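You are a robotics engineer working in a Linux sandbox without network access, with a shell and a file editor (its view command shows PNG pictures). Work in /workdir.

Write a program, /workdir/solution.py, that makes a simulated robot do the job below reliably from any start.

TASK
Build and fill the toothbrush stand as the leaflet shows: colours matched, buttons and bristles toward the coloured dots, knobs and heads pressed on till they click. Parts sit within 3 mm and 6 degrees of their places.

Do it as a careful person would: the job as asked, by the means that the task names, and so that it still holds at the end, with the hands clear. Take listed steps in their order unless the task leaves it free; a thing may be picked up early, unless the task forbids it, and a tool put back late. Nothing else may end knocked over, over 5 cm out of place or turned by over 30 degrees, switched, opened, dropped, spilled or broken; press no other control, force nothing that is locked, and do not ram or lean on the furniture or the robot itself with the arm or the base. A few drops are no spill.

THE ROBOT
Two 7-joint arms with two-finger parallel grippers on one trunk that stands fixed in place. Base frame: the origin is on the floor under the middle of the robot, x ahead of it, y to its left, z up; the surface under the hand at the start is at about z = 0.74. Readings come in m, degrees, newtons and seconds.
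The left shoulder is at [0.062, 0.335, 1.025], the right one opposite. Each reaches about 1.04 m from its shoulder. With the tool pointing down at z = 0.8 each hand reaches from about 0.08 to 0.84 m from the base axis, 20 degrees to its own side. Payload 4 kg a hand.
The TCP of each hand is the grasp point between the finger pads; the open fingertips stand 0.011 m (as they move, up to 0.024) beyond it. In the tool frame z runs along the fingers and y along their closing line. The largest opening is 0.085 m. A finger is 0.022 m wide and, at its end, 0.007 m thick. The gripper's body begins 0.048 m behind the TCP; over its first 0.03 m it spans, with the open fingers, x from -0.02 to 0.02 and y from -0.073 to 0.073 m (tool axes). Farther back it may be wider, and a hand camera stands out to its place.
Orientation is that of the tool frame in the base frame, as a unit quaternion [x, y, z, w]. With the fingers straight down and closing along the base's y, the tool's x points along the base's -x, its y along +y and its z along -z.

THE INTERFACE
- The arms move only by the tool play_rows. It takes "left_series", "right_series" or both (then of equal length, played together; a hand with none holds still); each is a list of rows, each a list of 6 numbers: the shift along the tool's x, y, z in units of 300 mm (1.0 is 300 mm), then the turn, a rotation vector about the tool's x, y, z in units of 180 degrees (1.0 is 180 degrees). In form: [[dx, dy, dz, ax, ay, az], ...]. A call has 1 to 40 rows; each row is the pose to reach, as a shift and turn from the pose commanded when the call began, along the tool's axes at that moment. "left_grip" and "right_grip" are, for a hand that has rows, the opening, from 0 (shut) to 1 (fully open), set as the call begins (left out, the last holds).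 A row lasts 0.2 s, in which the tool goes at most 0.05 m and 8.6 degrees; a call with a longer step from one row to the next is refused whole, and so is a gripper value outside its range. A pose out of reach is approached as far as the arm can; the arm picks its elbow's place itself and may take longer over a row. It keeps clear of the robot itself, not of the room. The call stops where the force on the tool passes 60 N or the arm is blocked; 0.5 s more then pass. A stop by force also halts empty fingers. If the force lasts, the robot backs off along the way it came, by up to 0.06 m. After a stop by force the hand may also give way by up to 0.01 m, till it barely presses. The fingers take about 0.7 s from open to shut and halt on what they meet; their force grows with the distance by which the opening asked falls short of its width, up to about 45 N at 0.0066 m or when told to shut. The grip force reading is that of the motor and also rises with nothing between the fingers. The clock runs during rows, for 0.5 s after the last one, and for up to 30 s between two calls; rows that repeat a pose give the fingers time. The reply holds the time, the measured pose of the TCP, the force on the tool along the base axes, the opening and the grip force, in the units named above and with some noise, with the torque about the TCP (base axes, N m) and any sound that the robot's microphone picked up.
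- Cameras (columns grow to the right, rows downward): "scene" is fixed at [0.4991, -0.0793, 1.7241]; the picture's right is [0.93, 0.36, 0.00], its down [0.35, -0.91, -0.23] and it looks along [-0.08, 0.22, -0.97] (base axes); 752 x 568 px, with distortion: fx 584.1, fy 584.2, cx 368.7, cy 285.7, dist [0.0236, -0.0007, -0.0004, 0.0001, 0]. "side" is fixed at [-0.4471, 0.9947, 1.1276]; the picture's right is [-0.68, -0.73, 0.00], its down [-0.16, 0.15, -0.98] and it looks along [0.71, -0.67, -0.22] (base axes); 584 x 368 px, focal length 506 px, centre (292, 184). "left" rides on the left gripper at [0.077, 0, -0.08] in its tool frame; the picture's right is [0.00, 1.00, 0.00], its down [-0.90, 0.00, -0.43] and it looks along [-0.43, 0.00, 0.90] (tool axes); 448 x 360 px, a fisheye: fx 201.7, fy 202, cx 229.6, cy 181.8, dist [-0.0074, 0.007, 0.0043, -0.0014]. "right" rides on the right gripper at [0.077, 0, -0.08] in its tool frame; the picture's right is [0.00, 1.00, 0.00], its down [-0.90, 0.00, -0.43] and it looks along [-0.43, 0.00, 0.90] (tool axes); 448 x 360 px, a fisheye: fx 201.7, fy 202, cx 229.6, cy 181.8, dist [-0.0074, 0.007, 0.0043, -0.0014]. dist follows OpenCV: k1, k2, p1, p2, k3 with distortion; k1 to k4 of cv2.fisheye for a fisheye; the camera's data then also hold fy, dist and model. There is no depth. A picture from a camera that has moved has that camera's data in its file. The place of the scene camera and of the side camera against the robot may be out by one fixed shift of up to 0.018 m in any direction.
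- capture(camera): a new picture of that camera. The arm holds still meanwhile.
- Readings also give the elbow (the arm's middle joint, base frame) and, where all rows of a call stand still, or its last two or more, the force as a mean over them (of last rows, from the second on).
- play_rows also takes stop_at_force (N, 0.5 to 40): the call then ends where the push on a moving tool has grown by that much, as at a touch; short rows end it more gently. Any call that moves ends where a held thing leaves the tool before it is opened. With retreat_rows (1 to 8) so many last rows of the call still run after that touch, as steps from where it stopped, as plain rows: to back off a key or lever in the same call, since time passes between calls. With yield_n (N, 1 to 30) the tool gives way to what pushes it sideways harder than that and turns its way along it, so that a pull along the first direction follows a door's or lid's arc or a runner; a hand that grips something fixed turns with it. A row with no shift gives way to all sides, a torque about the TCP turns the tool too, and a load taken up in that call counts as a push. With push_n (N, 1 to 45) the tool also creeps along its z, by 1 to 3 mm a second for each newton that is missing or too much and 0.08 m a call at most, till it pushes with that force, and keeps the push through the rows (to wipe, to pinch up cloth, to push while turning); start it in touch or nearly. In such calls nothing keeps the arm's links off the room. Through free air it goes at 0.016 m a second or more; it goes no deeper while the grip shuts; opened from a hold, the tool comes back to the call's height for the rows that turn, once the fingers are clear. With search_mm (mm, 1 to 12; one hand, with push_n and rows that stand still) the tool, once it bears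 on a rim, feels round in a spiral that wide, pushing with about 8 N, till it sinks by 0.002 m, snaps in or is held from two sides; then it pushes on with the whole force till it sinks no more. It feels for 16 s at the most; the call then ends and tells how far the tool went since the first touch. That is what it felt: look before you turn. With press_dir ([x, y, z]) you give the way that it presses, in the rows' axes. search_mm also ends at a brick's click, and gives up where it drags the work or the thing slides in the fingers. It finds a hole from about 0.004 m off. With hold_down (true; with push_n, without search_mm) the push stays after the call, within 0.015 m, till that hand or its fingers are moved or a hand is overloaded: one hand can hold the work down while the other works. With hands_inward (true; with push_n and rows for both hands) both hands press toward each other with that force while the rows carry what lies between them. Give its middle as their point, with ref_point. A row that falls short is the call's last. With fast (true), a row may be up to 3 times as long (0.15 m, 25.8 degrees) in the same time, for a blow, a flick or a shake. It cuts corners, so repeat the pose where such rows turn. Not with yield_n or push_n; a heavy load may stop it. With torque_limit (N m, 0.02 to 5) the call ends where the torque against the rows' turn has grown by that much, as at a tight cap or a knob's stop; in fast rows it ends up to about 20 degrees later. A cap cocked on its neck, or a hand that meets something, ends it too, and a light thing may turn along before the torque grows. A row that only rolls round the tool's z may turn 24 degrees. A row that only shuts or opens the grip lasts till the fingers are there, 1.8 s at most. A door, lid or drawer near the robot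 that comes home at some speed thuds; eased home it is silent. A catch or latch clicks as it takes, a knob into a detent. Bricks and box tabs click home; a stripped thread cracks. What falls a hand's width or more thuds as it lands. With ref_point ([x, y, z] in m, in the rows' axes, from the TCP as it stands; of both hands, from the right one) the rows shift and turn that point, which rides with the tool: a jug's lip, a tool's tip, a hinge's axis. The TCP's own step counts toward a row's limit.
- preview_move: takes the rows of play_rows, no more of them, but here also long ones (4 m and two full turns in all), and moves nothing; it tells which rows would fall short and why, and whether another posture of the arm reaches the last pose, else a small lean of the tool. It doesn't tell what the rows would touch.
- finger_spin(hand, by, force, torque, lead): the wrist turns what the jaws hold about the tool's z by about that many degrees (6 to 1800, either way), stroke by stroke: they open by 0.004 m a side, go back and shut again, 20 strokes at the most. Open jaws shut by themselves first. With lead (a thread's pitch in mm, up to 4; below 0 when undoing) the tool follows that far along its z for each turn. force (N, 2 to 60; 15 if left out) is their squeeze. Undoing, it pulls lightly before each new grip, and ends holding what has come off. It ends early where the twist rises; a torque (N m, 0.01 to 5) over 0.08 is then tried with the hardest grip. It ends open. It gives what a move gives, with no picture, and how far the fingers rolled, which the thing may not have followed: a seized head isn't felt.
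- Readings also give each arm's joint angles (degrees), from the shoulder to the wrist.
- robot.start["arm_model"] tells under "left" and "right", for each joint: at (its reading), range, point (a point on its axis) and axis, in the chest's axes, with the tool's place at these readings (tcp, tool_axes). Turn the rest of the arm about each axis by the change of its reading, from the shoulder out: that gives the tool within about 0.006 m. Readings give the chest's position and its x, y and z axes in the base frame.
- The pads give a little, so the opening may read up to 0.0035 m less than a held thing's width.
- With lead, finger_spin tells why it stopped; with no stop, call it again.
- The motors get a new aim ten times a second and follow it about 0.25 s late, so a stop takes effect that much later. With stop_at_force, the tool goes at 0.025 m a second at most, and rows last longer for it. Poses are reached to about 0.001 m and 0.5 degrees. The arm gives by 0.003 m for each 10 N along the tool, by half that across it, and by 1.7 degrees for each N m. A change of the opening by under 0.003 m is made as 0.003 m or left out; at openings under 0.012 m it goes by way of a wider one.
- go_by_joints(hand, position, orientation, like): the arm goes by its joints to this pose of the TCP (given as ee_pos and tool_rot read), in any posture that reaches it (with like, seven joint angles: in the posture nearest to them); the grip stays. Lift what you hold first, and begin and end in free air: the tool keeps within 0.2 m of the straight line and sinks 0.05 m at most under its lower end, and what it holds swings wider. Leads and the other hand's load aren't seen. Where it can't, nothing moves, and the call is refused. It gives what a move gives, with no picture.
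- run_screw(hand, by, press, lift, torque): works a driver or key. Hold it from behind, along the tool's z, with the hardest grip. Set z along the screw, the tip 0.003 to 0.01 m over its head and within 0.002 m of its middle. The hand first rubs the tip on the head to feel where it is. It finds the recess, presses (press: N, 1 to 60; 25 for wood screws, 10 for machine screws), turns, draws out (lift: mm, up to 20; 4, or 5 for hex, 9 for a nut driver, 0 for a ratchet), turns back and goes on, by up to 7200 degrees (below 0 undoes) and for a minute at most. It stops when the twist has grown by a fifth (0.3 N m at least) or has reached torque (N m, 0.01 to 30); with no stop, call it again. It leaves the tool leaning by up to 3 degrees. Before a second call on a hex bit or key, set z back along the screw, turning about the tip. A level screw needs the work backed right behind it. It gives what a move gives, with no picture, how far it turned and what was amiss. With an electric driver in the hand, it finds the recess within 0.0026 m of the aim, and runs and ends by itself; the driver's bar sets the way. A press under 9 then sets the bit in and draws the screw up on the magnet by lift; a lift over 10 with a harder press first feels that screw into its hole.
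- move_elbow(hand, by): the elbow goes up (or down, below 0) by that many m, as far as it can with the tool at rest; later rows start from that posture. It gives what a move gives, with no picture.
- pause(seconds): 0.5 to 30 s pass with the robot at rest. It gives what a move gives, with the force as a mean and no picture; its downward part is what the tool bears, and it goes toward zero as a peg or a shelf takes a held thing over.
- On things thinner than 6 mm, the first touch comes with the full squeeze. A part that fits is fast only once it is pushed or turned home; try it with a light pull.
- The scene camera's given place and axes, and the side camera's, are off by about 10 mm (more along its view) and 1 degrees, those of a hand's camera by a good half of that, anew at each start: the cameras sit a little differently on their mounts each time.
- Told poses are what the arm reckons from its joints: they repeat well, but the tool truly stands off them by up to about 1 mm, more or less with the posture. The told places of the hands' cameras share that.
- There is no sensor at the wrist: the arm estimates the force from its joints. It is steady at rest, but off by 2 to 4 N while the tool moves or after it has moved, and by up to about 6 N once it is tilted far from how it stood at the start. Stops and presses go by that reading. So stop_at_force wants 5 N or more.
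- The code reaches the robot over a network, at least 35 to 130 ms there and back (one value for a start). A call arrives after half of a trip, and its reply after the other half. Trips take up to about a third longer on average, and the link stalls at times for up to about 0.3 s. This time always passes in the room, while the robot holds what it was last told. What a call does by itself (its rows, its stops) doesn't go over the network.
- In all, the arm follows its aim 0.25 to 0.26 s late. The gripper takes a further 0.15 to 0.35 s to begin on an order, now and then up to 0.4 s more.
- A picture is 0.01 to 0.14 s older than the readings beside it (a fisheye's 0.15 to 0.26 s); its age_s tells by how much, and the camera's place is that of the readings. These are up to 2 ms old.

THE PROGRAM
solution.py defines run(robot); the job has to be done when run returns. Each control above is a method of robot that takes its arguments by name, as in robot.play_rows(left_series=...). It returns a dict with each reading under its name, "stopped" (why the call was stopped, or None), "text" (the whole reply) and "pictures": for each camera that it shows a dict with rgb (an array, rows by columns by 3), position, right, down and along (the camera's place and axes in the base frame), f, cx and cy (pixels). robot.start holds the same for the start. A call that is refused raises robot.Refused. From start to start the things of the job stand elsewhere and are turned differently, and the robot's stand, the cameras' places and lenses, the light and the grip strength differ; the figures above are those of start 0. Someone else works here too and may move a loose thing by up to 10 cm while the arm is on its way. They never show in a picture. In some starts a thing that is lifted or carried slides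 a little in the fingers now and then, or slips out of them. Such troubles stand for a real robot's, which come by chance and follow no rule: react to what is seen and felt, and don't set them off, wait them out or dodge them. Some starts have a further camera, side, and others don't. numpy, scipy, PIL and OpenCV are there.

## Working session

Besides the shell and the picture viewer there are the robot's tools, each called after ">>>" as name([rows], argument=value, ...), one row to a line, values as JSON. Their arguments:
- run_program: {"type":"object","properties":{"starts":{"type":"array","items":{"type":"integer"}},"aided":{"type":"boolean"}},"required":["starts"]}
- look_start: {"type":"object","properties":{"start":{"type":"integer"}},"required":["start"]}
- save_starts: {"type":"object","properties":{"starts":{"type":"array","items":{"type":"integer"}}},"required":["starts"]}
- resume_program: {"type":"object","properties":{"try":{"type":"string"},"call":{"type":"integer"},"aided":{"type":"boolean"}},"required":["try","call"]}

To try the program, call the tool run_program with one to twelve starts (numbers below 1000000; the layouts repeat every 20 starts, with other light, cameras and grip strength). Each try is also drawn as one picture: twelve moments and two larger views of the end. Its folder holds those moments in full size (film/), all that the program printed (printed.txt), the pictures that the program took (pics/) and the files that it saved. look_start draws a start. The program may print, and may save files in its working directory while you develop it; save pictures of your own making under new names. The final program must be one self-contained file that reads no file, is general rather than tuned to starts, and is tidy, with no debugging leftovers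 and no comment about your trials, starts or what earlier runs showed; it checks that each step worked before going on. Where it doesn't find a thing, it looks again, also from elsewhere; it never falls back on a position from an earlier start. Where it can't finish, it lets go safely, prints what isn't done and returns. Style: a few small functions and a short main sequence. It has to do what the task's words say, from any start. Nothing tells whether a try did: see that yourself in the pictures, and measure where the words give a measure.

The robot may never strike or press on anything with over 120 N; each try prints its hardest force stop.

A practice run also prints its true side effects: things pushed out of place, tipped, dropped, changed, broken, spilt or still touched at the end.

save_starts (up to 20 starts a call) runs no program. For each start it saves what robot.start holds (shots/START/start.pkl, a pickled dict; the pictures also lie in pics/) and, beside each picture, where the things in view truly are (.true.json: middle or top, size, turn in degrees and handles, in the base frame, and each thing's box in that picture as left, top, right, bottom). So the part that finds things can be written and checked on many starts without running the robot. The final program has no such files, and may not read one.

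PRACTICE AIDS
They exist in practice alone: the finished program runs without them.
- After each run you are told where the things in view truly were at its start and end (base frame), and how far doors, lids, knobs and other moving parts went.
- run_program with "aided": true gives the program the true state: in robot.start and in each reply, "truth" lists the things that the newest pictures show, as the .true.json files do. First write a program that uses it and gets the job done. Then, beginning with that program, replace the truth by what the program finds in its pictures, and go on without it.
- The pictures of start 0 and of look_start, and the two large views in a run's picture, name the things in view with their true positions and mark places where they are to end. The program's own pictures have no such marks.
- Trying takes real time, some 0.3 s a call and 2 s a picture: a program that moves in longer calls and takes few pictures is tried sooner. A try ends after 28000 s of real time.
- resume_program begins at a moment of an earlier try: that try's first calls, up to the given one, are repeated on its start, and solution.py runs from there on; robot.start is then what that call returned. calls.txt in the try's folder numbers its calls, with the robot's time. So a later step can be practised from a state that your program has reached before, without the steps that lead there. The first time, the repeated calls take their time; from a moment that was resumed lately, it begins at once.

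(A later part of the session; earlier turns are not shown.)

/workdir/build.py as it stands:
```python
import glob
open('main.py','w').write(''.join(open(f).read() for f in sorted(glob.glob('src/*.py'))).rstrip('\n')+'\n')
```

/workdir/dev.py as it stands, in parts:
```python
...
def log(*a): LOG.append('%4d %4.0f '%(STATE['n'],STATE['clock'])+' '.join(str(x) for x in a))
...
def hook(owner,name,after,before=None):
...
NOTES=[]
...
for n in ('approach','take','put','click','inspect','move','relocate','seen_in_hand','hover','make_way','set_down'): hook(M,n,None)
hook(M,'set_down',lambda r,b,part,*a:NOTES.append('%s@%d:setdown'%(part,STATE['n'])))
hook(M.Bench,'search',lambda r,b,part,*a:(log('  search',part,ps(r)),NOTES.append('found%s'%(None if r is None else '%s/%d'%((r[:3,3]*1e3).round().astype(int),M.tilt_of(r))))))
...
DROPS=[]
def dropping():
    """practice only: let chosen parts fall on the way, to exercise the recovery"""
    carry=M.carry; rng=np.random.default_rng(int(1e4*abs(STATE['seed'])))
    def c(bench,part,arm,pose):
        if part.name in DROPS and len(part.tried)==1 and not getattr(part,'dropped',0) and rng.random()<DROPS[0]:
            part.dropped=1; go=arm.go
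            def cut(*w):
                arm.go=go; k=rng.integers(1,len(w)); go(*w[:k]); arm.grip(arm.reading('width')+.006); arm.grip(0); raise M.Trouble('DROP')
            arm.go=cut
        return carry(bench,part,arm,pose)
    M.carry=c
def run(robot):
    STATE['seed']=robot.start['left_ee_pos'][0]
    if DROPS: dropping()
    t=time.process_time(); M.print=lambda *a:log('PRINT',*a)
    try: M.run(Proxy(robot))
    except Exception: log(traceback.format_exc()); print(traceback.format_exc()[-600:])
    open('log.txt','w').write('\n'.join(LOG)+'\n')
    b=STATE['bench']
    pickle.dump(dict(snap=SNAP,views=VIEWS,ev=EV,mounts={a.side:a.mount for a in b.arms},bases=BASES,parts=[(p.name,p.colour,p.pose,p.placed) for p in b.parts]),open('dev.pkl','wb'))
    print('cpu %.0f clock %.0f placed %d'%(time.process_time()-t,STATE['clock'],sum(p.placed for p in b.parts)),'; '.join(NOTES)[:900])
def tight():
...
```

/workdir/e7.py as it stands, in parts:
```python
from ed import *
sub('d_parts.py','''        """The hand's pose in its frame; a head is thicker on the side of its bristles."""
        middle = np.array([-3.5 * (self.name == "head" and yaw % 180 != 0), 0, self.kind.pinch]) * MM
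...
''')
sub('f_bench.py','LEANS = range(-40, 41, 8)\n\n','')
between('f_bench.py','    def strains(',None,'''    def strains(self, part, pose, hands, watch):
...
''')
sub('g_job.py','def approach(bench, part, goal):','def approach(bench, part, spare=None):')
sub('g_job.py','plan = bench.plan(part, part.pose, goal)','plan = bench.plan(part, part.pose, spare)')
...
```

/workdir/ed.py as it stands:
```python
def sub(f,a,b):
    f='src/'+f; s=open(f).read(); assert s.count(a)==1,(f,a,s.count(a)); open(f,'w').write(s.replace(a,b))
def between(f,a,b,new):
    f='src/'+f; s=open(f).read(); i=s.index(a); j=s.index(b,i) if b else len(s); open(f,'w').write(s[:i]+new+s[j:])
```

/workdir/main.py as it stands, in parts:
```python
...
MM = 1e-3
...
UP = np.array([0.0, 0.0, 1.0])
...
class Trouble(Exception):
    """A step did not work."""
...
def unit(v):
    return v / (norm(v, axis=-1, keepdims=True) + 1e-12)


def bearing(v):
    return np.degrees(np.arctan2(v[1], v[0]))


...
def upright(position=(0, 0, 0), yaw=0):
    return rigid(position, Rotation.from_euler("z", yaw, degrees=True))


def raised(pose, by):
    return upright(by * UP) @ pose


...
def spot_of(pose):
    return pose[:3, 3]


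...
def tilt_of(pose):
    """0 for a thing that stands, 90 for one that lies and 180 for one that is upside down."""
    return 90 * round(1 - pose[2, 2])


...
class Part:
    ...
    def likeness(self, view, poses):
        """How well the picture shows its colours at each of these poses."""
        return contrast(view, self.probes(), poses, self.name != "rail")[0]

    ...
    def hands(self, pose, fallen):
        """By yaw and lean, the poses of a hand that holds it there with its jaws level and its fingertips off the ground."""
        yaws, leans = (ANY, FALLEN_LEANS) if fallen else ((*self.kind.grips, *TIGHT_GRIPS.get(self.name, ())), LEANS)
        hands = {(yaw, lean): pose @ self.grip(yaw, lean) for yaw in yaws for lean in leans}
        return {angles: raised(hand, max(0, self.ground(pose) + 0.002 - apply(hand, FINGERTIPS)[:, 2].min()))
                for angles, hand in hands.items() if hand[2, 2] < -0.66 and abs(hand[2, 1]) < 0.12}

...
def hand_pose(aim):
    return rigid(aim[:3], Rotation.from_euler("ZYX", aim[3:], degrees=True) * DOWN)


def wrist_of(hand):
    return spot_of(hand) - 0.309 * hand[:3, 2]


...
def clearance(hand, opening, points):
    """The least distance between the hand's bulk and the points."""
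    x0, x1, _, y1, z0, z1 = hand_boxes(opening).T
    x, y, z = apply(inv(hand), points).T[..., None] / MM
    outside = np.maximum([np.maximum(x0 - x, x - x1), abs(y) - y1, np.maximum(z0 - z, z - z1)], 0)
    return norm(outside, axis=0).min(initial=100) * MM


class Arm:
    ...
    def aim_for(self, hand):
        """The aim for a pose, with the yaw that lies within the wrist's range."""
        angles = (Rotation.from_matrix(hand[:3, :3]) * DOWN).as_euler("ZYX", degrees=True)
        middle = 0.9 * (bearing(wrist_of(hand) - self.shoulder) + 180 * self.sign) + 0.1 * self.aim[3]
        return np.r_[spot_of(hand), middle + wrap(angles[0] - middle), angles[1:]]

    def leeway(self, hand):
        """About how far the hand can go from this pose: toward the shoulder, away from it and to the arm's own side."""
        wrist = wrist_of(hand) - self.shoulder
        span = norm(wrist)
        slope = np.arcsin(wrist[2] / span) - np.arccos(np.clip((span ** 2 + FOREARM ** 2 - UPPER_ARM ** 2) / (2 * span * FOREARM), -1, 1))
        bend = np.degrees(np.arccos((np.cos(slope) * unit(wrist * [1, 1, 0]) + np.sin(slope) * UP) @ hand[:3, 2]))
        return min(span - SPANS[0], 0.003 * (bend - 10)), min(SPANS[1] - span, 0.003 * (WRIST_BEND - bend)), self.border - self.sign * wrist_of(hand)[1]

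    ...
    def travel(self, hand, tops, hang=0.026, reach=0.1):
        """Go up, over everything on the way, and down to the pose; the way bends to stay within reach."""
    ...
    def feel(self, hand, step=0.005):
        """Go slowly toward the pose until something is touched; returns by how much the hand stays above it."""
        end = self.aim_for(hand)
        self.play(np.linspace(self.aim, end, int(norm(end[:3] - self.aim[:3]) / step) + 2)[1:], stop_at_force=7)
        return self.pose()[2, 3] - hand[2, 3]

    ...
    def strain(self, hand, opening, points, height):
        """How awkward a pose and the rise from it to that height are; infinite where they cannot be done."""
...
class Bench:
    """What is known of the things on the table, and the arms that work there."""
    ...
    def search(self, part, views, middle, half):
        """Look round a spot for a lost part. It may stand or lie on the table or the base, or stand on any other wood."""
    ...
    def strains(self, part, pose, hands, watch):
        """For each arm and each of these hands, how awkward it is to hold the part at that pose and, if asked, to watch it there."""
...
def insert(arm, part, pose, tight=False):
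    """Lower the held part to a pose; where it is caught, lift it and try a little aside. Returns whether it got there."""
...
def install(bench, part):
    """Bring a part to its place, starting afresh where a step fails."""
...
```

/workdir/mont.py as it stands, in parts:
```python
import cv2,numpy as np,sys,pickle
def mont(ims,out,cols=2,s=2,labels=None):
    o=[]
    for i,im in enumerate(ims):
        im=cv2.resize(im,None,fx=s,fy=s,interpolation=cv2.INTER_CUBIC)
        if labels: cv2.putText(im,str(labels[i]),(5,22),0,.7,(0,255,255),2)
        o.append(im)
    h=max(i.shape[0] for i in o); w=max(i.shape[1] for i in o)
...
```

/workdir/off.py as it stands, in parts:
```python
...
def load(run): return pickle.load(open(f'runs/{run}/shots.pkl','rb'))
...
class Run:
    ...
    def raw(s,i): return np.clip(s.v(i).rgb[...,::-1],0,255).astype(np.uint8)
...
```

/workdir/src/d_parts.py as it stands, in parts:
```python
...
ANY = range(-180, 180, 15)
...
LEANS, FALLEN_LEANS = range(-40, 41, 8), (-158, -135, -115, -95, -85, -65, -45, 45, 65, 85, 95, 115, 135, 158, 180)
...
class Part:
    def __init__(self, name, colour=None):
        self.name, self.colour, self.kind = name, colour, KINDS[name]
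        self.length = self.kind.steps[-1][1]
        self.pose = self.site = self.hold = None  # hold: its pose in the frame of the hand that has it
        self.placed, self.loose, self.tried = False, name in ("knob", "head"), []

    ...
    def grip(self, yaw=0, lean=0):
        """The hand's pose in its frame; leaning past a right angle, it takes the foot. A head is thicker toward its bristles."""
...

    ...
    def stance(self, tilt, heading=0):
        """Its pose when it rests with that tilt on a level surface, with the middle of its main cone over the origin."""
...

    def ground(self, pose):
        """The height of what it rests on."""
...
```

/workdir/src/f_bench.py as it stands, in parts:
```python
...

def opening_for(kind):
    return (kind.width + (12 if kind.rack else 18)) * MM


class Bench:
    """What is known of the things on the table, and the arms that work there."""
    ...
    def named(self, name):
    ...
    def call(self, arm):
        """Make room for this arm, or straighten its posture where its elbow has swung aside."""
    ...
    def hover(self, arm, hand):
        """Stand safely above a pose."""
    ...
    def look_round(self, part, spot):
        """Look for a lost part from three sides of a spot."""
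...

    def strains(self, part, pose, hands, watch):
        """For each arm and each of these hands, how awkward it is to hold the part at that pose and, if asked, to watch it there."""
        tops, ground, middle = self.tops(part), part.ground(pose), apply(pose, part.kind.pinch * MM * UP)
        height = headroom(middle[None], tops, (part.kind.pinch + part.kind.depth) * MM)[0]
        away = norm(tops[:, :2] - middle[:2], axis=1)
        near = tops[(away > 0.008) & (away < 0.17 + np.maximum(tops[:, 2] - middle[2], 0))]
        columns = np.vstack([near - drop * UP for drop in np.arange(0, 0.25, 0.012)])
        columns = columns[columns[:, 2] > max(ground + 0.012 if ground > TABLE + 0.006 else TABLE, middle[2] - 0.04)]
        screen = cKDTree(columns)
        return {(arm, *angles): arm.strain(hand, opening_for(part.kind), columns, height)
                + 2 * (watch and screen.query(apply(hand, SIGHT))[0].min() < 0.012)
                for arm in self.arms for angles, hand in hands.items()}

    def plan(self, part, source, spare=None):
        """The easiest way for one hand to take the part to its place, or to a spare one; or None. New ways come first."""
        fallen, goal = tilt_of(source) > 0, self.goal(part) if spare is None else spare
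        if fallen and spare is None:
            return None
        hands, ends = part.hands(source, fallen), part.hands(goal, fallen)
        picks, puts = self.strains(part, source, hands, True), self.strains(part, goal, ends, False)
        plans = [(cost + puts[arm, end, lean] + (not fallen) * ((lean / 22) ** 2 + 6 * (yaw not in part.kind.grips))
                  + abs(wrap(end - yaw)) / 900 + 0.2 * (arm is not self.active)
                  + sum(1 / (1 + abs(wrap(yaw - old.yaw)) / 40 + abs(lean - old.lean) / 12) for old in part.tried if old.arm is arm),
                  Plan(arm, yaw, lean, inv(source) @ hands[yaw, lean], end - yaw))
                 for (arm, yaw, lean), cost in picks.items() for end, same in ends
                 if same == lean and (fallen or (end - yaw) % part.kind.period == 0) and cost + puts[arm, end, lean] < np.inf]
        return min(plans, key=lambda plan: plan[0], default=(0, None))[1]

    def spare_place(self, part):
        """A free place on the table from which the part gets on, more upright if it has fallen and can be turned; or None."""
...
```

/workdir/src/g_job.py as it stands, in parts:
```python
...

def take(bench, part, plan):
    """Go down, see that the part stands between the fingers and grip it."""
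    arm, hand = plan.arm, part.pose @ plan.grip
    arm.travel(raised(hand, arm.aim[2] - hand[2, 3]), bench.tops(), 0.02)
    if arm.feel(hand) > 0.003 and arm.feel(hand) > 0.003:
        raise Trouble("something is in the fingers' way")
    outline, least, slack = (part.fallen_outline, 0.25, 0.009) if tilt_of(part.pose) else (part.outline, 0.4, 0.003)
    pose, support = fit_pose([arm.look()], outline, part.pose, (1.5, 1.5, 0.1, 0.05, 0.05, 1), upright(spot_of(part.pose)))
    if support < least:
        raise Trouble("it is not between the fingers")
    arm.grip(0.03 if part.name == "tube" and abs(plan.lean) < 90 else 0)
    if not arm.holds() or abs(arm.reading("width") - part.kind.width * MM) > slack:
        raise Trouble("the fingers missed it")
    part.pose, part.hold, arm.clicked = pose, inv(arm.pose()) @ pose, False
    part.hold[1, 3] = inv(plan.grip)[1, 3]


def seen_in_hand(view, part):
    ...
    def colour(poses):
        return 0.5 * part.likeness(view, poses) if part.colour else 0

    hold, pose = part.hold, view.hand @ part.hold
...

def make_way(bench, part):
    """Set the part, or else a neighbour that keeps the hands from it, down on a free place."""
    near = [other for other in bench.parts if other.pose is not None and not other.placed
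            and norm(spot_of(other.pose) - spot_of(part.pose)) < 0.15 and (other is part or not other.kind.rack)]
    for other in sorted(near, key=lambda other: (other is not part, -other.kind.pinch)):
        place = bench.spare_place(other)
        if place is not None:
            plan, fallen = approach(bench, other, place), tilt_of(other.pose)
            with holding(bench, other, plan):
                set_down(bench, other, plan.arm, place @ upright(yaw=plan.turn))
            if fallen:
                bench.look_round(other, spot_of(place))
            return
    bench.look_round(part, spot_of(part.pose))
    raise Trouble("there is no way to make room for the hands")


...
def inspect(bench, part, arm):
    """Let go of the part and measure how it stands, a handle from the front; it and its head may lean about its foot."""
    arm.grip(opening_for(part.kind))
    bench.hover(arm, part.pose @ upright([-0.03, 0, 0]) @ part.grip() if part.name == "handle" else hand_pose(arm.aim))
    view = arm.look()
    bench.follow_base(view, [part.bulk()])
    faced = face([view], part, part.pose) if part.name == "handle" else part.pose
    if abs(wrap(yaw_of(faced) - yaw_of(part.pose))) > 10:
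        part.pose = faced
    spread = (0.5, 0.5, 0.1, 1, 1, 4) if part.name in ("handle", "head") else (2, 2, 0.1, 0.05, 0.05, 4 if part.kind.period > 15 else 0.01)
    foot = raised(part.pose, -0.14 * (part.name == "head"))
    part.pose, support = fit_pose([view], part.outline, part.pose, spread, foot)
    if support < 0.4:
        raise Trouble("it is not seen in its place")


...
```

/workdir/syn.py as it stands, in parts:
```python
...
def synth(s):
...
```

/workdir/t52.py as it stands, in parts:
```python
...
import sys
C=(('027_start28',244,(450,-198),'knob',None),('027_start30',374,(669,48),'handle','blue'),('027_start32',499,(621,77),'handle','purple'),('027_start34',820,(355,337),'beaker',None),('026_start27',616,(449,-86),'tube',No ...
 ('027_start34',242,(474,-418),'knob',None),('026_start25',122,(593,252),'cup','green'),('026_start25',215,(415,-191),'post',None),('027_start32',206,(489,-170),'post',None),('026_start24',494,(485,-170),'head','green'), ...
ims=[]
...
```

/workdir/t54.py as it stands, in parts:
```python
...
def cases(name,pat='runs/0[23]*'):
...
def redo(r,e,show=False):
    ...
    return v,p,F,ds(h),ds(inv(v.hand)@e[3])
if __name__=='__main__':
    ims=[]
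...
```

View /workdir/v/a.png

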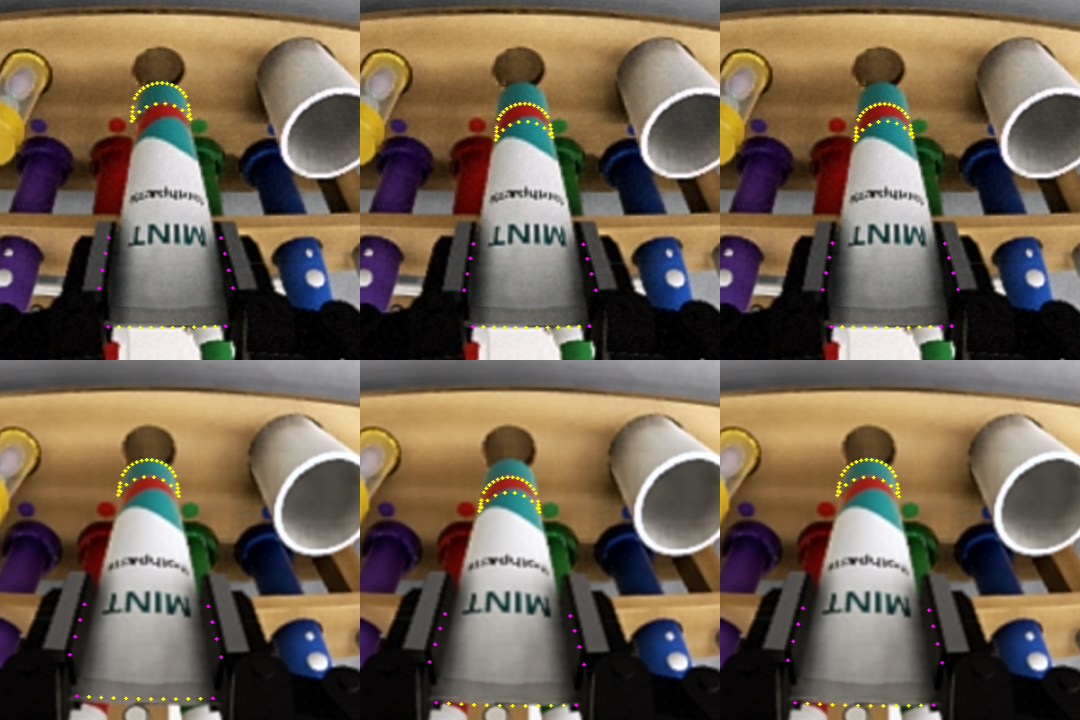

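```bash
cd /workdir && python - <<'E'
from ed import *
sub('g_job.py','''        return 0.5 * part.likeness(view, poses) if part.colour else 0
''','''        return (0.5 * (part.colour is not None) + (part.name == "tube")) * part.likeness(view, poses)
''')
E
python - <<'E'
from t54 import *
for n,r,e in cases('tube'):
    v,p,F,new,old=redo(r,e)
    if abs(new).max()>1.2 or abs(old).max()>2.5: print(n,e[1],'old',old,'new',new)
import re,collections
D=collections.defaultdict(list)
for f in sorted(glob.glob('runs/02[3-7]_*/log.txt')+glob.glob('runs/030_*/log.txt')):
    L=open(f).read().split('\n'); part=None; g=None
    for i,l in enumerate(L):
        if '=====' in l: part=re.search(r'===== (?:\w+ )?(\w+) ',l).group(1)
        if 'inhand' in l: g='armed'
        if ' gap ' in l and g is not None: g=float(l.split()[-1])
        if '_grip' in l and isinstance(g,float): D[part].append((round(g-4,1),f[5:8]+f[14:16]+'@'+l.split()[0])); g=None
for k,v in D.items():
    v.sort(); print(k,len(v),np.percentile([x[0] for x in v],[0,10,50,90]),v[-4:])
E
```

```text
023_start37 [102] old [-3.4  0.2  1.6] new [-0.7 -0.5 -0.1]
025_start20 [123] old [-0.2  0.3 -0.6] new [-0.1  1.9 -1.4]
027_start28 [60] old [ 1.7  3.3 -6. ] new [-0.4  0.4 -0.3]
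030_start46 [102] old [-0.9  5.  -6.3] new [-1.  -0.2 -0.4]
030_start47 [139] old [-2.1 -1.8  0.1] new [-0.1  2.8 -2. ]
cup 116 [-2.7 -0.7 -0.2  0.4] [(1.2, '02728@107'), (1.7, '02625@153'), (2.6, '02626@146'), (3.0, '02337@164')]
post 57 [-2.1  -0.8   0.2   1.04] [(1.2, '03044@220'), (1.2, '03051@222'), (1.5, '02531@206'), (2.2, '02531@188')]
rail 28 [-1.9  -1.06 -0.1   0.36] [(0.3, '02627@245'), (0.5, '02734@226'), (0.7, '03051@243'), (0.8, '02531@225')]
knob 55 [-3.2   0.64  1.4   2.06] [(3.0, '02625@596'), (3.1, '02531@282'), (6.2, '02329@283'), (12.1, '03050@305')]
handle 114 [-2.1 -0.9 -0.4  0.3] [(0.7, '02732@372'), (0.8, '03047@392'), (1.4, '03047@358'), (2.8, '02626@357')]
head 94 [ 5.4   7.4  12.2  13.94] [(14.5, '03051@528'), (14.8, '03044@464'), (15.1, '02329@389'), (20.3, '03050@431')]
beaker 22 [-1.4  -0.48 -0.05  0.4 ] [(0.4, '02627@575'), (0.4, '03044@569'), (0.5, '03045@530'), (0.5, '03048@548')]
timer 21 [-0.8 -0.6  0.   0.5] [(0.4, '03049@603'), (0.5, '02520@607'), (0.5, '02625@863'), (0.6, '02333@578')]
tube 24 [-1.4   0.3   0.7   1.64] [(1.5, '02322@597'), (1.7, '02531@557'), (4.0, '02520@684'), (4.5, '03046@621')]
```

```bash
cd /workdir && cat >> off.py <<'E'
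E
cat > snapb.py <<'E'
from off import *
class R: pass
def bench_at(run,k=-1,kind=None):
    r=Run(run); S=[s for s in r.d['snap'] if kind in(None,s['kind'])][k]
    rb=R(); rb.start=pickle.load(open('shots/0/start.pkl','rb')); b=Bench(rb)
    b.base,b.leaflet,b.racks=S['base'],S['leaflet'],S['racks']
    for p,(pose,site,placed) in zip(b.parts,S['parts']): p.pose,p.site,p.placed=pose,site,placed
    for a,x in zip(b.arms,S['border']): a.border=x; a.aim=a.home
    return r,b,b.parts[S['k']],S
E
python - <<'E'
from snapb import *
r,b,p,S=bench_at('030_start51',0,'way'); print(p,p.pose[:3,3],p.pose[:3,2],'leaflet foot',b.leaflet[0][[0,35]])
H=p.hands(p.pose,True); st=b.strains(p,p.pose,H,True); print(len(H),[(k[0].side,k[1:],round(v,1)) for k,v in st.items() if v<99])
s=[s for s in r.d['snap'] if s['kind']=='search' and s['k']==S['k']][0]
mont([r.raw(i) for i in s['args'][0]],'v/a.png',cols=3,s=1)
E
./lg 030_start51 578 584 all | cut -c1-200 | grep -v fit; for r in 030_start47 030_start51 029_start38; do grep -B3 "slipped" runs/$r/log.txt | grep " play \|slipped" | grep -v PRINT | sed 's/  */ /g' | cut -c1-200; done
```

```text
beaker [0.65 0.25 0.76] [-0.51 -0.86  0.  ] leaflet foot [[ 0.72 -0.22  0.75]
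 [ 0.59  0.18  0.74]]
12 []
 578 882 l play {'stop_at_force': 7} [655.2 324.4 820.4] F [ 0.1 -0.9 0.9] w73.6 g0 q3467 [ 31. 81. 53. -123.] 
 578 882 gap 0.9
 580 882 view 98 left
 581 884 l play {'left_grip': 0.0} [655.3 324.5 820.6] F [ 0. -0.7 3.4] w54.8 g51 q3467 [ 31. 81. 53. -123.] 
 582 888 l play [ 620.1 286.6 1046.6] F [ 1.8 -2.1 -0.5] w33.2 g2 q3467 [ 26. 59. 88. -88.] ['heard: thud', 'stopped in row 14 (left hand): the held thing left the tool']
 582 888 TROUBLE in put it slipped out of the fingers
 583 888 l play [ 620.5 286.9 1060.4] F [ 2.8 -2.5 -1.2] w0.0 g40 q3467 [ 26. 57. 90. -89.] 
 584 890 l play {'left_grip': 1.0} [ 620.6 287.1 1060. ] F [ 2.8 -3. -0.4] w85.2 g0 q3467 [ 26. 57. 90. -89.] 
 323 524 l play {'left_grip': 0.0} [599. 304.4 866.8] F [1.3 0.6 2.2] w25.6 g47 q3467 [-27. 81. 60. 92.] 
 324 526 l play [ 599.3 304.3 1006.9] F [0.9 0.3 1.5] w0.0 g38 q3467 [-29. 67. 81. 96.] ['stopped in row 5 (left hand): the held thing left the tool']
 324 526 TROUBLE in put it slipped out of the fingers
 633 1072 l play {'left_grip': 0.0} [407. 466.2 818.7] F [0.6 1.3 2.7] w54.8 g46 q3467 [ 20. 118. 39. -50.] 
 634 1076 l play [432.2 375. 947.9] F [ 1.1 -0.7 1.6] w54.8 g46 q3467 [ 5. 101. 66. -2.] 
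 635 1078 l play [447.2 321.9 950. ] F [4. 0.3 2.4] w35.6 g2 q3467 [ -7. 100. 66. 32.] ['heard: thud', 'stopped in row 8 (left hand): the held thing left the tool']
 635 1078 TROUBLE in put it slipped out of the fingers
 738 1265 r play {'right_grip': 0.353} [ 422.8 -236.6 839.5] F [-0.3 0.6 3.4] w34.0 g17 q3467 [ 17. 111. 52. -34.] 
 739 1267 r play [ 433.7 -180.1 968.7] F [ 0.5 -0.1 1.1] w29.6 g0 q3467 [ 10. 89. 80. -23.] ['heard: thud', 'stopped in row 11 (right hand): the held thing left the tool']
 739 1267 TROUBLE in put it slipped out of the fingers
 355 528 l play {'left_grip': 0.0} [544.6 384. 866.2] F [ 1.5 -0.6 3.2] w26.0 g51 q3467 [ 46. 109. 56. -63.] 
 356 530 l play [ 544.8 384.4 1006.3] F [ 2.5 -1.8 -0.4] w0.0 g41 q3467 [ 55. 97. 70. -83.] ['stopped in row 5 (left hand): the held thing left the tool']
 356 530 TROUBLE in put it slipped out of the fingers
 581 884 l play {'left_grip': 0.0} [655.3 324.5 820.6] F [ 0. -0.7 3.4] w54.8 g51 q3467 [ 31. 81. 53. -123.] 
 582 888 l play [ 620.1 286.6 1046.6] F [ 1.8 -2.1 -0.5] w33.2 g2 q3467 [ 26. 59. 88. -88.] ['heard: thud', 'stopped in row 14 (left hand): the held thing left the tool']
 582 888 TROUBLE in put it slipped out of the fingers
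 104 156 l play {'left_grip': 0.0} [674. 481.9 777.4] F [-1.9 -0.4 3. ] w38.1 g50 q3467 [ 29. 65. 63. -81.] 
 105 159 l play [609.6 377.7 987.9] F [-1.4 0.3 1. ] w38.1 g51 q3467 [ 30. 70. 79. -78.] 
 106 160 l play [527.3 244.6 930.5] F [-1.4 0.7 0.5] w20.4 g1 q3467 [ 25. 92. 64. -69.] ['heard: thud', 'stopped in row 7 (left hand): the held thing left the tool']
 106 160 TROUBLE in put it slipped out of the fingers
 179 288 l play {'left_grip': 0.0} [249. 553.4 777.2] F [-1.3 0.1 2.7] w37.5 g51 q3467 [ -7. 128. 27. 156.] 
 180 292 l play [454.7 231. 852.8] F [-0.7 0.7 0.9] w18.9 g1 q3467 [-22. 109. 43. 90.] ['heard: thud', 'stopped in row 19 (left hand): the held thing left the tool']
 180 292 TROUBLE in put it slipped out of the fingers
```

View /workdir/v/a.png

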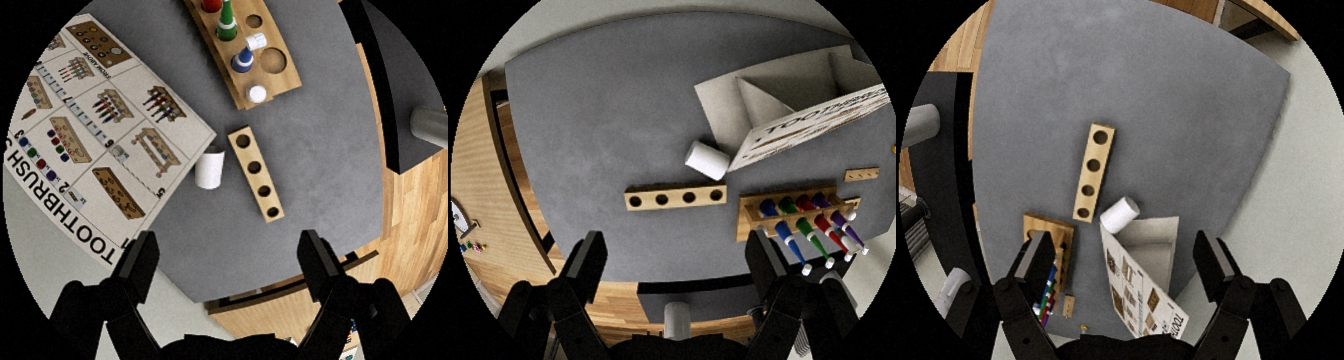

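```bash
cd /workdir && python - <<'E'
from ed import *
sub('f_bench.py','''    def strains(self, part, pose, hands, watch):
        """For each arm and each of these hands, how awkward it is to hold the part at that pose and, if asked, to watch it there."""''',
'''    def strains(self, part, pose, hands, opening, watch=False):
        """For each arm and each of these hands, how awkward it is to be at the part in that pose and, if asked, to watch it."""''')
sub('f_bench.py','arm.strain(hand, opening_for(part.kind), columns, height)','arm.strain(hand, opening, columns, height)')
sub('f_bench.py','''        picks, puts = self.strains(part, source, hands, True), self.strains(part, goal, ends, False)
''','''        picks, puts = self.strains(part, source, hands, part.opening, True), self.strains(part, goal, ends, part.opening)
''')
sub('f_bench.py','''def opening_for(kind):
    return (kind.width + (12 if kind.rack else 18)) * MM


''','')
sub('d_parts.py','''        self.length = self.kind.steps[-1][1]
''','''        self.length, self.opening = self.kind.steps[-1][1], (self.kind.width + (12 if self.kind.rack else 18)) * MM
''')
s=open('src/g_job.py').read().replace('opening_for(part.kind)','part.opening'); open('src/g_job.py','w').write(s)
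s=open('src/f_bench.py').read().rstrip('\n')+'''

    def free_pushes(self, part):
        """The pushes that bring the part farther from everything else and no nearer to the table's edges, the best first."""
        def gaps(push):
            return others.query((part.bulk() + push)[:, :2])[0]

        def outside(push):
            return norm(np.maximum(abs(part.bulk().mean(0) + push - [0.46, 0, 0])[:2] - (0.16, 0.5), 0))

        others, lying = cKDTree(self.tops(part)[:, :2]), tilt_of(part.pose) == 90
        ways = [upright(yaw=bearing(part.pose[:3, 2]) + yaw)[:3, 0] for yaw in range(0, 360, 90 if lying else 30)]
        pushes = [length * way for way in ways for length in (0.03, 0.06, 0.1, 0.15)]
        pushes = [push for push in pushes if gaps(push).min() > gaps(0).min() + 0.005 and outside(push) <= outside(0)
                  and all((gaps(share * push) < 0.006).sum() <= (gaps(0) < 0.006).sum() + 2 for share in np.linspace(0, 1, 8))]
        return sorted(pushes, key=lambda push: 0.1 * norm(push) - min(gaps(push).min(), 0.06))

    def way_out(self, part):
        """The arm, the hand's pose and the push by which shut fingertips bring the part into the open; or None."""
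        tops, bulk = self.tops(part), part.bulk()
        for push in self.free_pushes(part)[:8]:
            tip = bulk.mean(0) - unit(push) * (np.ptp(bulk @ unit(push)) / 2 + 0.016)
            tip[2] = tops[norm(tops[:, :2] - tip[:2], axis=1) < 0.016, 2].max(initial=part.ground(part.pose)) + 0.003
            hands = {(yaw, lean): hand_pose([*tip + 2e-4 * abs(lean) * UP, yaw, lean, 0]) @ upright(-0.024 * UP)
                     for yaw in ANY[::2] for lean in LEANS[1::2] if tip[2] < bulk[:, 2].max() - 0.003}
            starts = self.strains(part, part.pose, hands, 0)
            ends = self.strains(part, upright(push) @ part.pose, {key: upright(push) @ hand for key, hand in hands.items()}, 0)
            costs = {key: starts[key] + ends[key] + (key[2] / 22) ** 2 for key in starts}
            if min(costs.values(), default=np.inf) < np.inf:
                arm, yaw, lean = min(costs, key=costs.get)
                return arm, hands[yaw, lean], push
        return None


'''
open('src/f_bench.py','w').write(s)
sub('g_job.py','''def take(bench, part, plan):
    """Go down, see that the part stands between the fingers and grip it."""
    arm, hand = plan.arm, part.pose @ plan.grip
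    arm.travel(raised(hand, arm.aim[2] - hand[2, 3]), bench.tops(), 0.02)
    if arm.feel(hand) > 0.003 and arm.feel(hand) > 0.003:
        raise Trouble("something is in the fingers' way")
''','''def descend(bench, arm, hand):
    """Go straight down to a pose from above it."""
    arm.travel(raised(hand, arm.aim[2] - hand[2, 3]), bench.tops(), 0.02)
    if arm.feel(hand) > 0.003 and arm.feel(hand) > 0.003:
        raise Trouble("something is in the fingers' way")


def take(bench, part, plan):
    """Go down, see that the part is between the fingers and grip it."""
    arm = plan.arm
    descend(bench, arm, part.pose @ plan.grip)
''')
sub('g_job.py','''    bench.look_round(part, spot_of(part.pose))
    raise Trouble("there is no way to make room for the hands")
''','''    push_clear(bench, part)
''')
sub('g_job.py','''def make_way(bench, part):
    """Set the part, or else a neighbour that keeps the hands from it, down on a free place."""''','''def push_clear(bench, part):
    """Push the part into the open with the shut fingertips, where there is a way, and look for it again."""
    arm, hand, push = bench.way_out(part) or (None, None, 0)
    if arm is not None:
        bench.call(arm)
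        bench.hover(arm, hand)
        arm.grip(0)
        descend(bench, arm, hand)
        arm.feel(upright(push) @ hand)
    bench.look_round(part, part.bulk().mean(0) + push)


def make_way(bench, part):
    """Set the part, or else a neighbour that keeps the hands from it, down on a free place; failing that, push it clear."""''')
sub('g_job.py','''    if support < 0.4:
        raise Trouble("it is not seen in its place")''','''    if support < 0.52:
        raise Trouble("it is not seen in its place")''')
E
sed -i 's/M.opening_for(part.kind)/part.opening/' dev.py; grep -n opening_for *.py src/*.py | grep -v "^main" | head; cat > t55.py <<'E'
from snapb import *
def rep(b,p):
    t=time.time(); P=b.free_pushes(p); w=b.way_out(p)
    print(p,(p.bulk().mean(0)*1e3).round(),'axis',round(bearing(p.pose[:3,2])),'pushes',[(x[:2]*1e3).round().astype(int).tolist() for x in P[:4]],'->',w and (w[0].side,(w[0].aim_for(w[1])*[1e3,1e3,1e3,1,1,1]).round(),(w[2]*1e3).round()),'%.1fs'%(time.time()-t))
    if w: p.pose=upright(w[2])@p.pose; print('   then spare',b.spare_place(p) is not None)
if __name__=='__main__':
    r,b,p,S=bench_at('030_start51',0,'way'); rep(b,p)
    import syn
    for run,name,mid,head in (('029_start36','tube',(517,47),-90),('027_start30','handle',(669,49),-87),('027_start32','handle',(619,77),4)):
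        b=syn.synth(int(run[-2:])%20); d=Run(run).d
        for q,(n,c,pose,pl) in zip(b.parts,d['parts']): q.pose,q.placed=pose,pl
        p=min(b.named(name),key=lambda q:9 if q.pose is None else q.placed+(0 if tilt_of(q.pose) else .5))
        p.pose=upright([mid[0]*MM,mid[1]*MM,.74])@p.stance(90,head)
        if name=='tube': p.pose=upright([0,.043,0])@p.pose
        print(run,'leaflet',b.leaflet[0][[0,35],:2].round(2).tolist(),'spare',b.spare_place(p) is not None); rep(b,p)
E
python t55.py
```

```text
e1.py:15:between('f_bench.py','def grip_on(','def opening_for','')
e1.py:19:        return {(arm, *angles): arm.strain(hand, opening_for(part.kind), columns, height)
e1.py:24:        return {(arm, yaw, lean): arm.strain(hand, opening_for(part.kind), columns, height) + 3 * (yaw not in part.kind.grips)
e3.py:23:    arm.grip(opening_for(part.kind))
e3.py:26:    arm.grip(opening_for(part.kind))
e7.py:35:        return {(arm, *angles): arm.strain(hand, opening_for(part.kind), columns, height)
beaker [631. 223. 765.] axis -121 pushes [] -> None 0.0s
029_start36 leaflet [[0.63, -0.17], [0.63, 0.25]] spare False
tube [517.  45. 754.] axis -90 pushes [[30, 0], [60, 0]] -> None 0.1s
027_start30 leaflet [[0.68, -0.17], [0.68, 0.25]] spare False
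purple handle [670.  22. 753.] axis -87 pushes [[-60, -3], [-30, -2], [-100, -5]] -> None 0.1s
027_start32 leaflet [[0.68, -0.17], [0.68, 0.25]] spare True
red handle [646.  79. 753.] axis 4 pushes [] -> None 0.0s
```

```bash
cd /workdir && python - <<'E'
from ed import *
sub('f_bench.py','- [0.46, 0, 0])[:2] - (0.16, 0.5), 0))','- [0.51, 0, 0])[:2] - (0.2, 0.5), 0))')
between('f_bench.py','        for push in self.free_pushes(part)[:8]:','            hands = {(yaw','''        for push, gap in itertools.product(self.free_pushes(part)[:8], (0.016, 0.008)):
            tip = bulk.mean(0) - unit(push) * (np.ptp(bulk @ unit(push)) / 2 + gap)
            tip[2] = tops[norm(tops[:, :2] - tip[:2], axis=1) < 0.013, 2].max(initial=part.ground(part.pose)) + 0.003
''')
sub('g_job.py','''        descend(bench, arm, hand)
        arm.feel(upright(push) @ hand)
''','''        descend(bench, arm, hand)
        arm.feel(upright(push) @ hand_pose(arm.aim))
''')
E
python t55.py
```

```text
beaker [631. 223. 765.] axis -121 pushes [[77, 129], [51, 86], [31, 51], [15, 26]] -> ('left', array([598., 175., 813., 210.,  16.,   0.]), array([ 77., 129.,   0.])) 0.3s
   then spare True
029_start36 leaflet [[0.63, -0.17], [0.63, 0.25]] spare False
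tube [517.  45. 754.] axis -90 pushes [[30, 0], [60, 0]] -> None 1.7s
027_start30 leaflet [[0.68, -0.17], [0.68, 0.25]] spare False
purple handle [670.  22. 753.] axis -87 pushes [[-60, -3], [-30, -2], [-100, -5]] -> None 0.2s
027_start32 leaflet [[0.68, -0.17], [0.68, 0.25]] spare True
red handle [646.  79. 753.] axis 4 pushes [] -> None 0.0s
```

```bash
cd /workdir && python - <<'E'
from ed import *
sub('f_bench.py','''tops, (part.kind.pinch + part.kind.depth) * MM)[0]''','''tops, (part.kind.pinch + part.kind.depth) * MM if opening else 0.03)[0]''')
E
python t55.py | grep tube; python - <<'E'
from t55 import *
import syn
b=syn.synth(16); d=Run('029_start36').d
for q,(n,c,pose,pl) in zip(b.parts,d['parts']): q.pose,q.placed=pose,pl
p=b.named('tube')[0]; print(p.pose[:3,3],p.bulk().mean(0)); tops=b.tops(p); cols=np.vstack([tops-x*UP for x in np.arange(0,.25,.012)]); cols=cols[cols[:,2]>.74]
for tx in (.481,.489):
  for yaw,lean in ((0,-32),(180,32),(0,-40),(180,40),(180,24),(0,-24)):
    h=hand_pose([tx,.045,.761+2e-4*abs(lean),yaw,lean,0])@upright(-.024*UP); a=b.arms[0]
    print(tx,yaw,lean,wrist_of(h).round(2),'clear %.3f'%clearance(h,0,cols),np.round(a.leeway(h),3),np.round(a.leeway(raised(h,1.01-h[2,3])),3))
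E
```

```text
tube [517.  45. 754.] axis -90 pushes [[30, 0], [60, 0]] -> ('left', array([500.,  51., 789., 210., -32.,   0.]), array([30.,  0.,  0.])) 1.3s
[0.52 0.1  0.75] [0.52 0.04 0.75]
0.481 0 -32 [0.3  0.04 1.05] clear 0.000 [0.04 0.27  inf] [0.1  0.22  inf]
0.481 180 32 [0.3  0.05 1.05] clear 0.000 [0.04 0.27  inf] [0.1  0.22  inf]
0.481 0 -40 [0.27 0.04 1.02] clear 0.000 [0.07 0.24  inf] [0.09 0.22  inf]
0.481 180 40 [0.27 0.05 1.02] clear 0.000 [0.07 0.24  inf] [0.09 0.22  inf]
0.481 180 24 [0.35 0.05 1.07] clear 0.000 [0.03 0.29  inf] [0.12 0.2   inf]
0.481 0 -24 [0.35 0.04 1.07] clear 0.000 [0.03 0.29  inf] [0.12 0.2   inf]
0.489 0 -32 [0.31 0.04 1.05] clear 0.000 [0.04 0.28  inf] [0.1  0.22  inf]
0.489 180 32 [0.31 0.05 1.05] clear 0.000 [0.04 0.28  inf] [0.1  0.22  inf]
0.489 0 -40 [0.27 0.04 1.02] clear 0.000 [0.07 0.24  inf] [0.09 0.23  inf]
0.489 180 40 [0.27 0.05 1.02] clear 0.000 [0.07 0.24  inf] [0.09 0.23  inf]
0.489 180 24 [0.35 0.05 1.07] clear 0.000 [0.03 0.29  inf] [0.12 0.2   inf]
0.489 0 -24 [0.35 0.04 1.07] clear 0.000 [0.03 0.29  inf] [0.12 0.2   inf]
```

```bash
cd /workdir && python - <<'E'
s=open('dev.py').read()
s=s.replace("""        if part.name in DROPS and len(part.tried)==1 and not getattr(part,'dropped',0) and rng.random()<DROPS[0]:
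            part.dropped=1; go=arm.go
""","""        first=not getattr(part,'dropped',0); part.dropped=1
        if first and rng.random()<DROPS[0].get(part.name,0):
            go=arm.go
""").replace("raise M.Trouble('DROP')","raise M.Trouble('DROP')").replace("""    M.carry=c
""","""    M.carry=c; install=M.install; failed=set()
    def inst(b,part):
        if part.name=='head' and part.colour in failed: return
        try: install(b,part)
        except M.Trouble:
            if part.name in('cup','post','rail'): raise
            failed.add(part.colour)
    M.install=inst
""")
s=s.replace("hook(M,'set_down',lambda","hook(M.Bench,'way_out',lambda r,b,part:(log('  wayout',r and (r[0].side,r[0].aim_for(r[1]).round(3)*[1e3,1e3,1e3,1,1,1],r[2]*1e3)),NOTES.append('push' if r else 'nopush')))\nhook(M,'set_down',lambda",1)
s=s.replace("""'; '.join(NOTES)[:900])""","""brief())""")
s+='''
def brief():
    out=[];last=None
    for n in NOTES:
        if '@' in n:
            p,rest=n.split('@',1); k,msg=rest.split(':',1)
            n=(msg if p==last else '| %s@%s:%s'%(p,k,msg)); last=p
        n=' '.join(n.split()).replace('found','').replace('[ ','[')
        if n not in out[-2:] or n=='setdown': out.append(n)
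    return ' '.join(out)[:1000]
'''
open('dev.py','w').write(s)
E
python build.py; cat > solution.py <<'E'
import sys; sys.path.insert(0,'/workdir')
import dev
dev.DROPS[:]=[dict(cup=.15,post=.25,rail=.3,knob=.3,handle=.5,head=.4,beaker=.9,timer=.8,tube=.8)]
run=dev.run
E
python -c "import solution"
```

```text
(no output)
```

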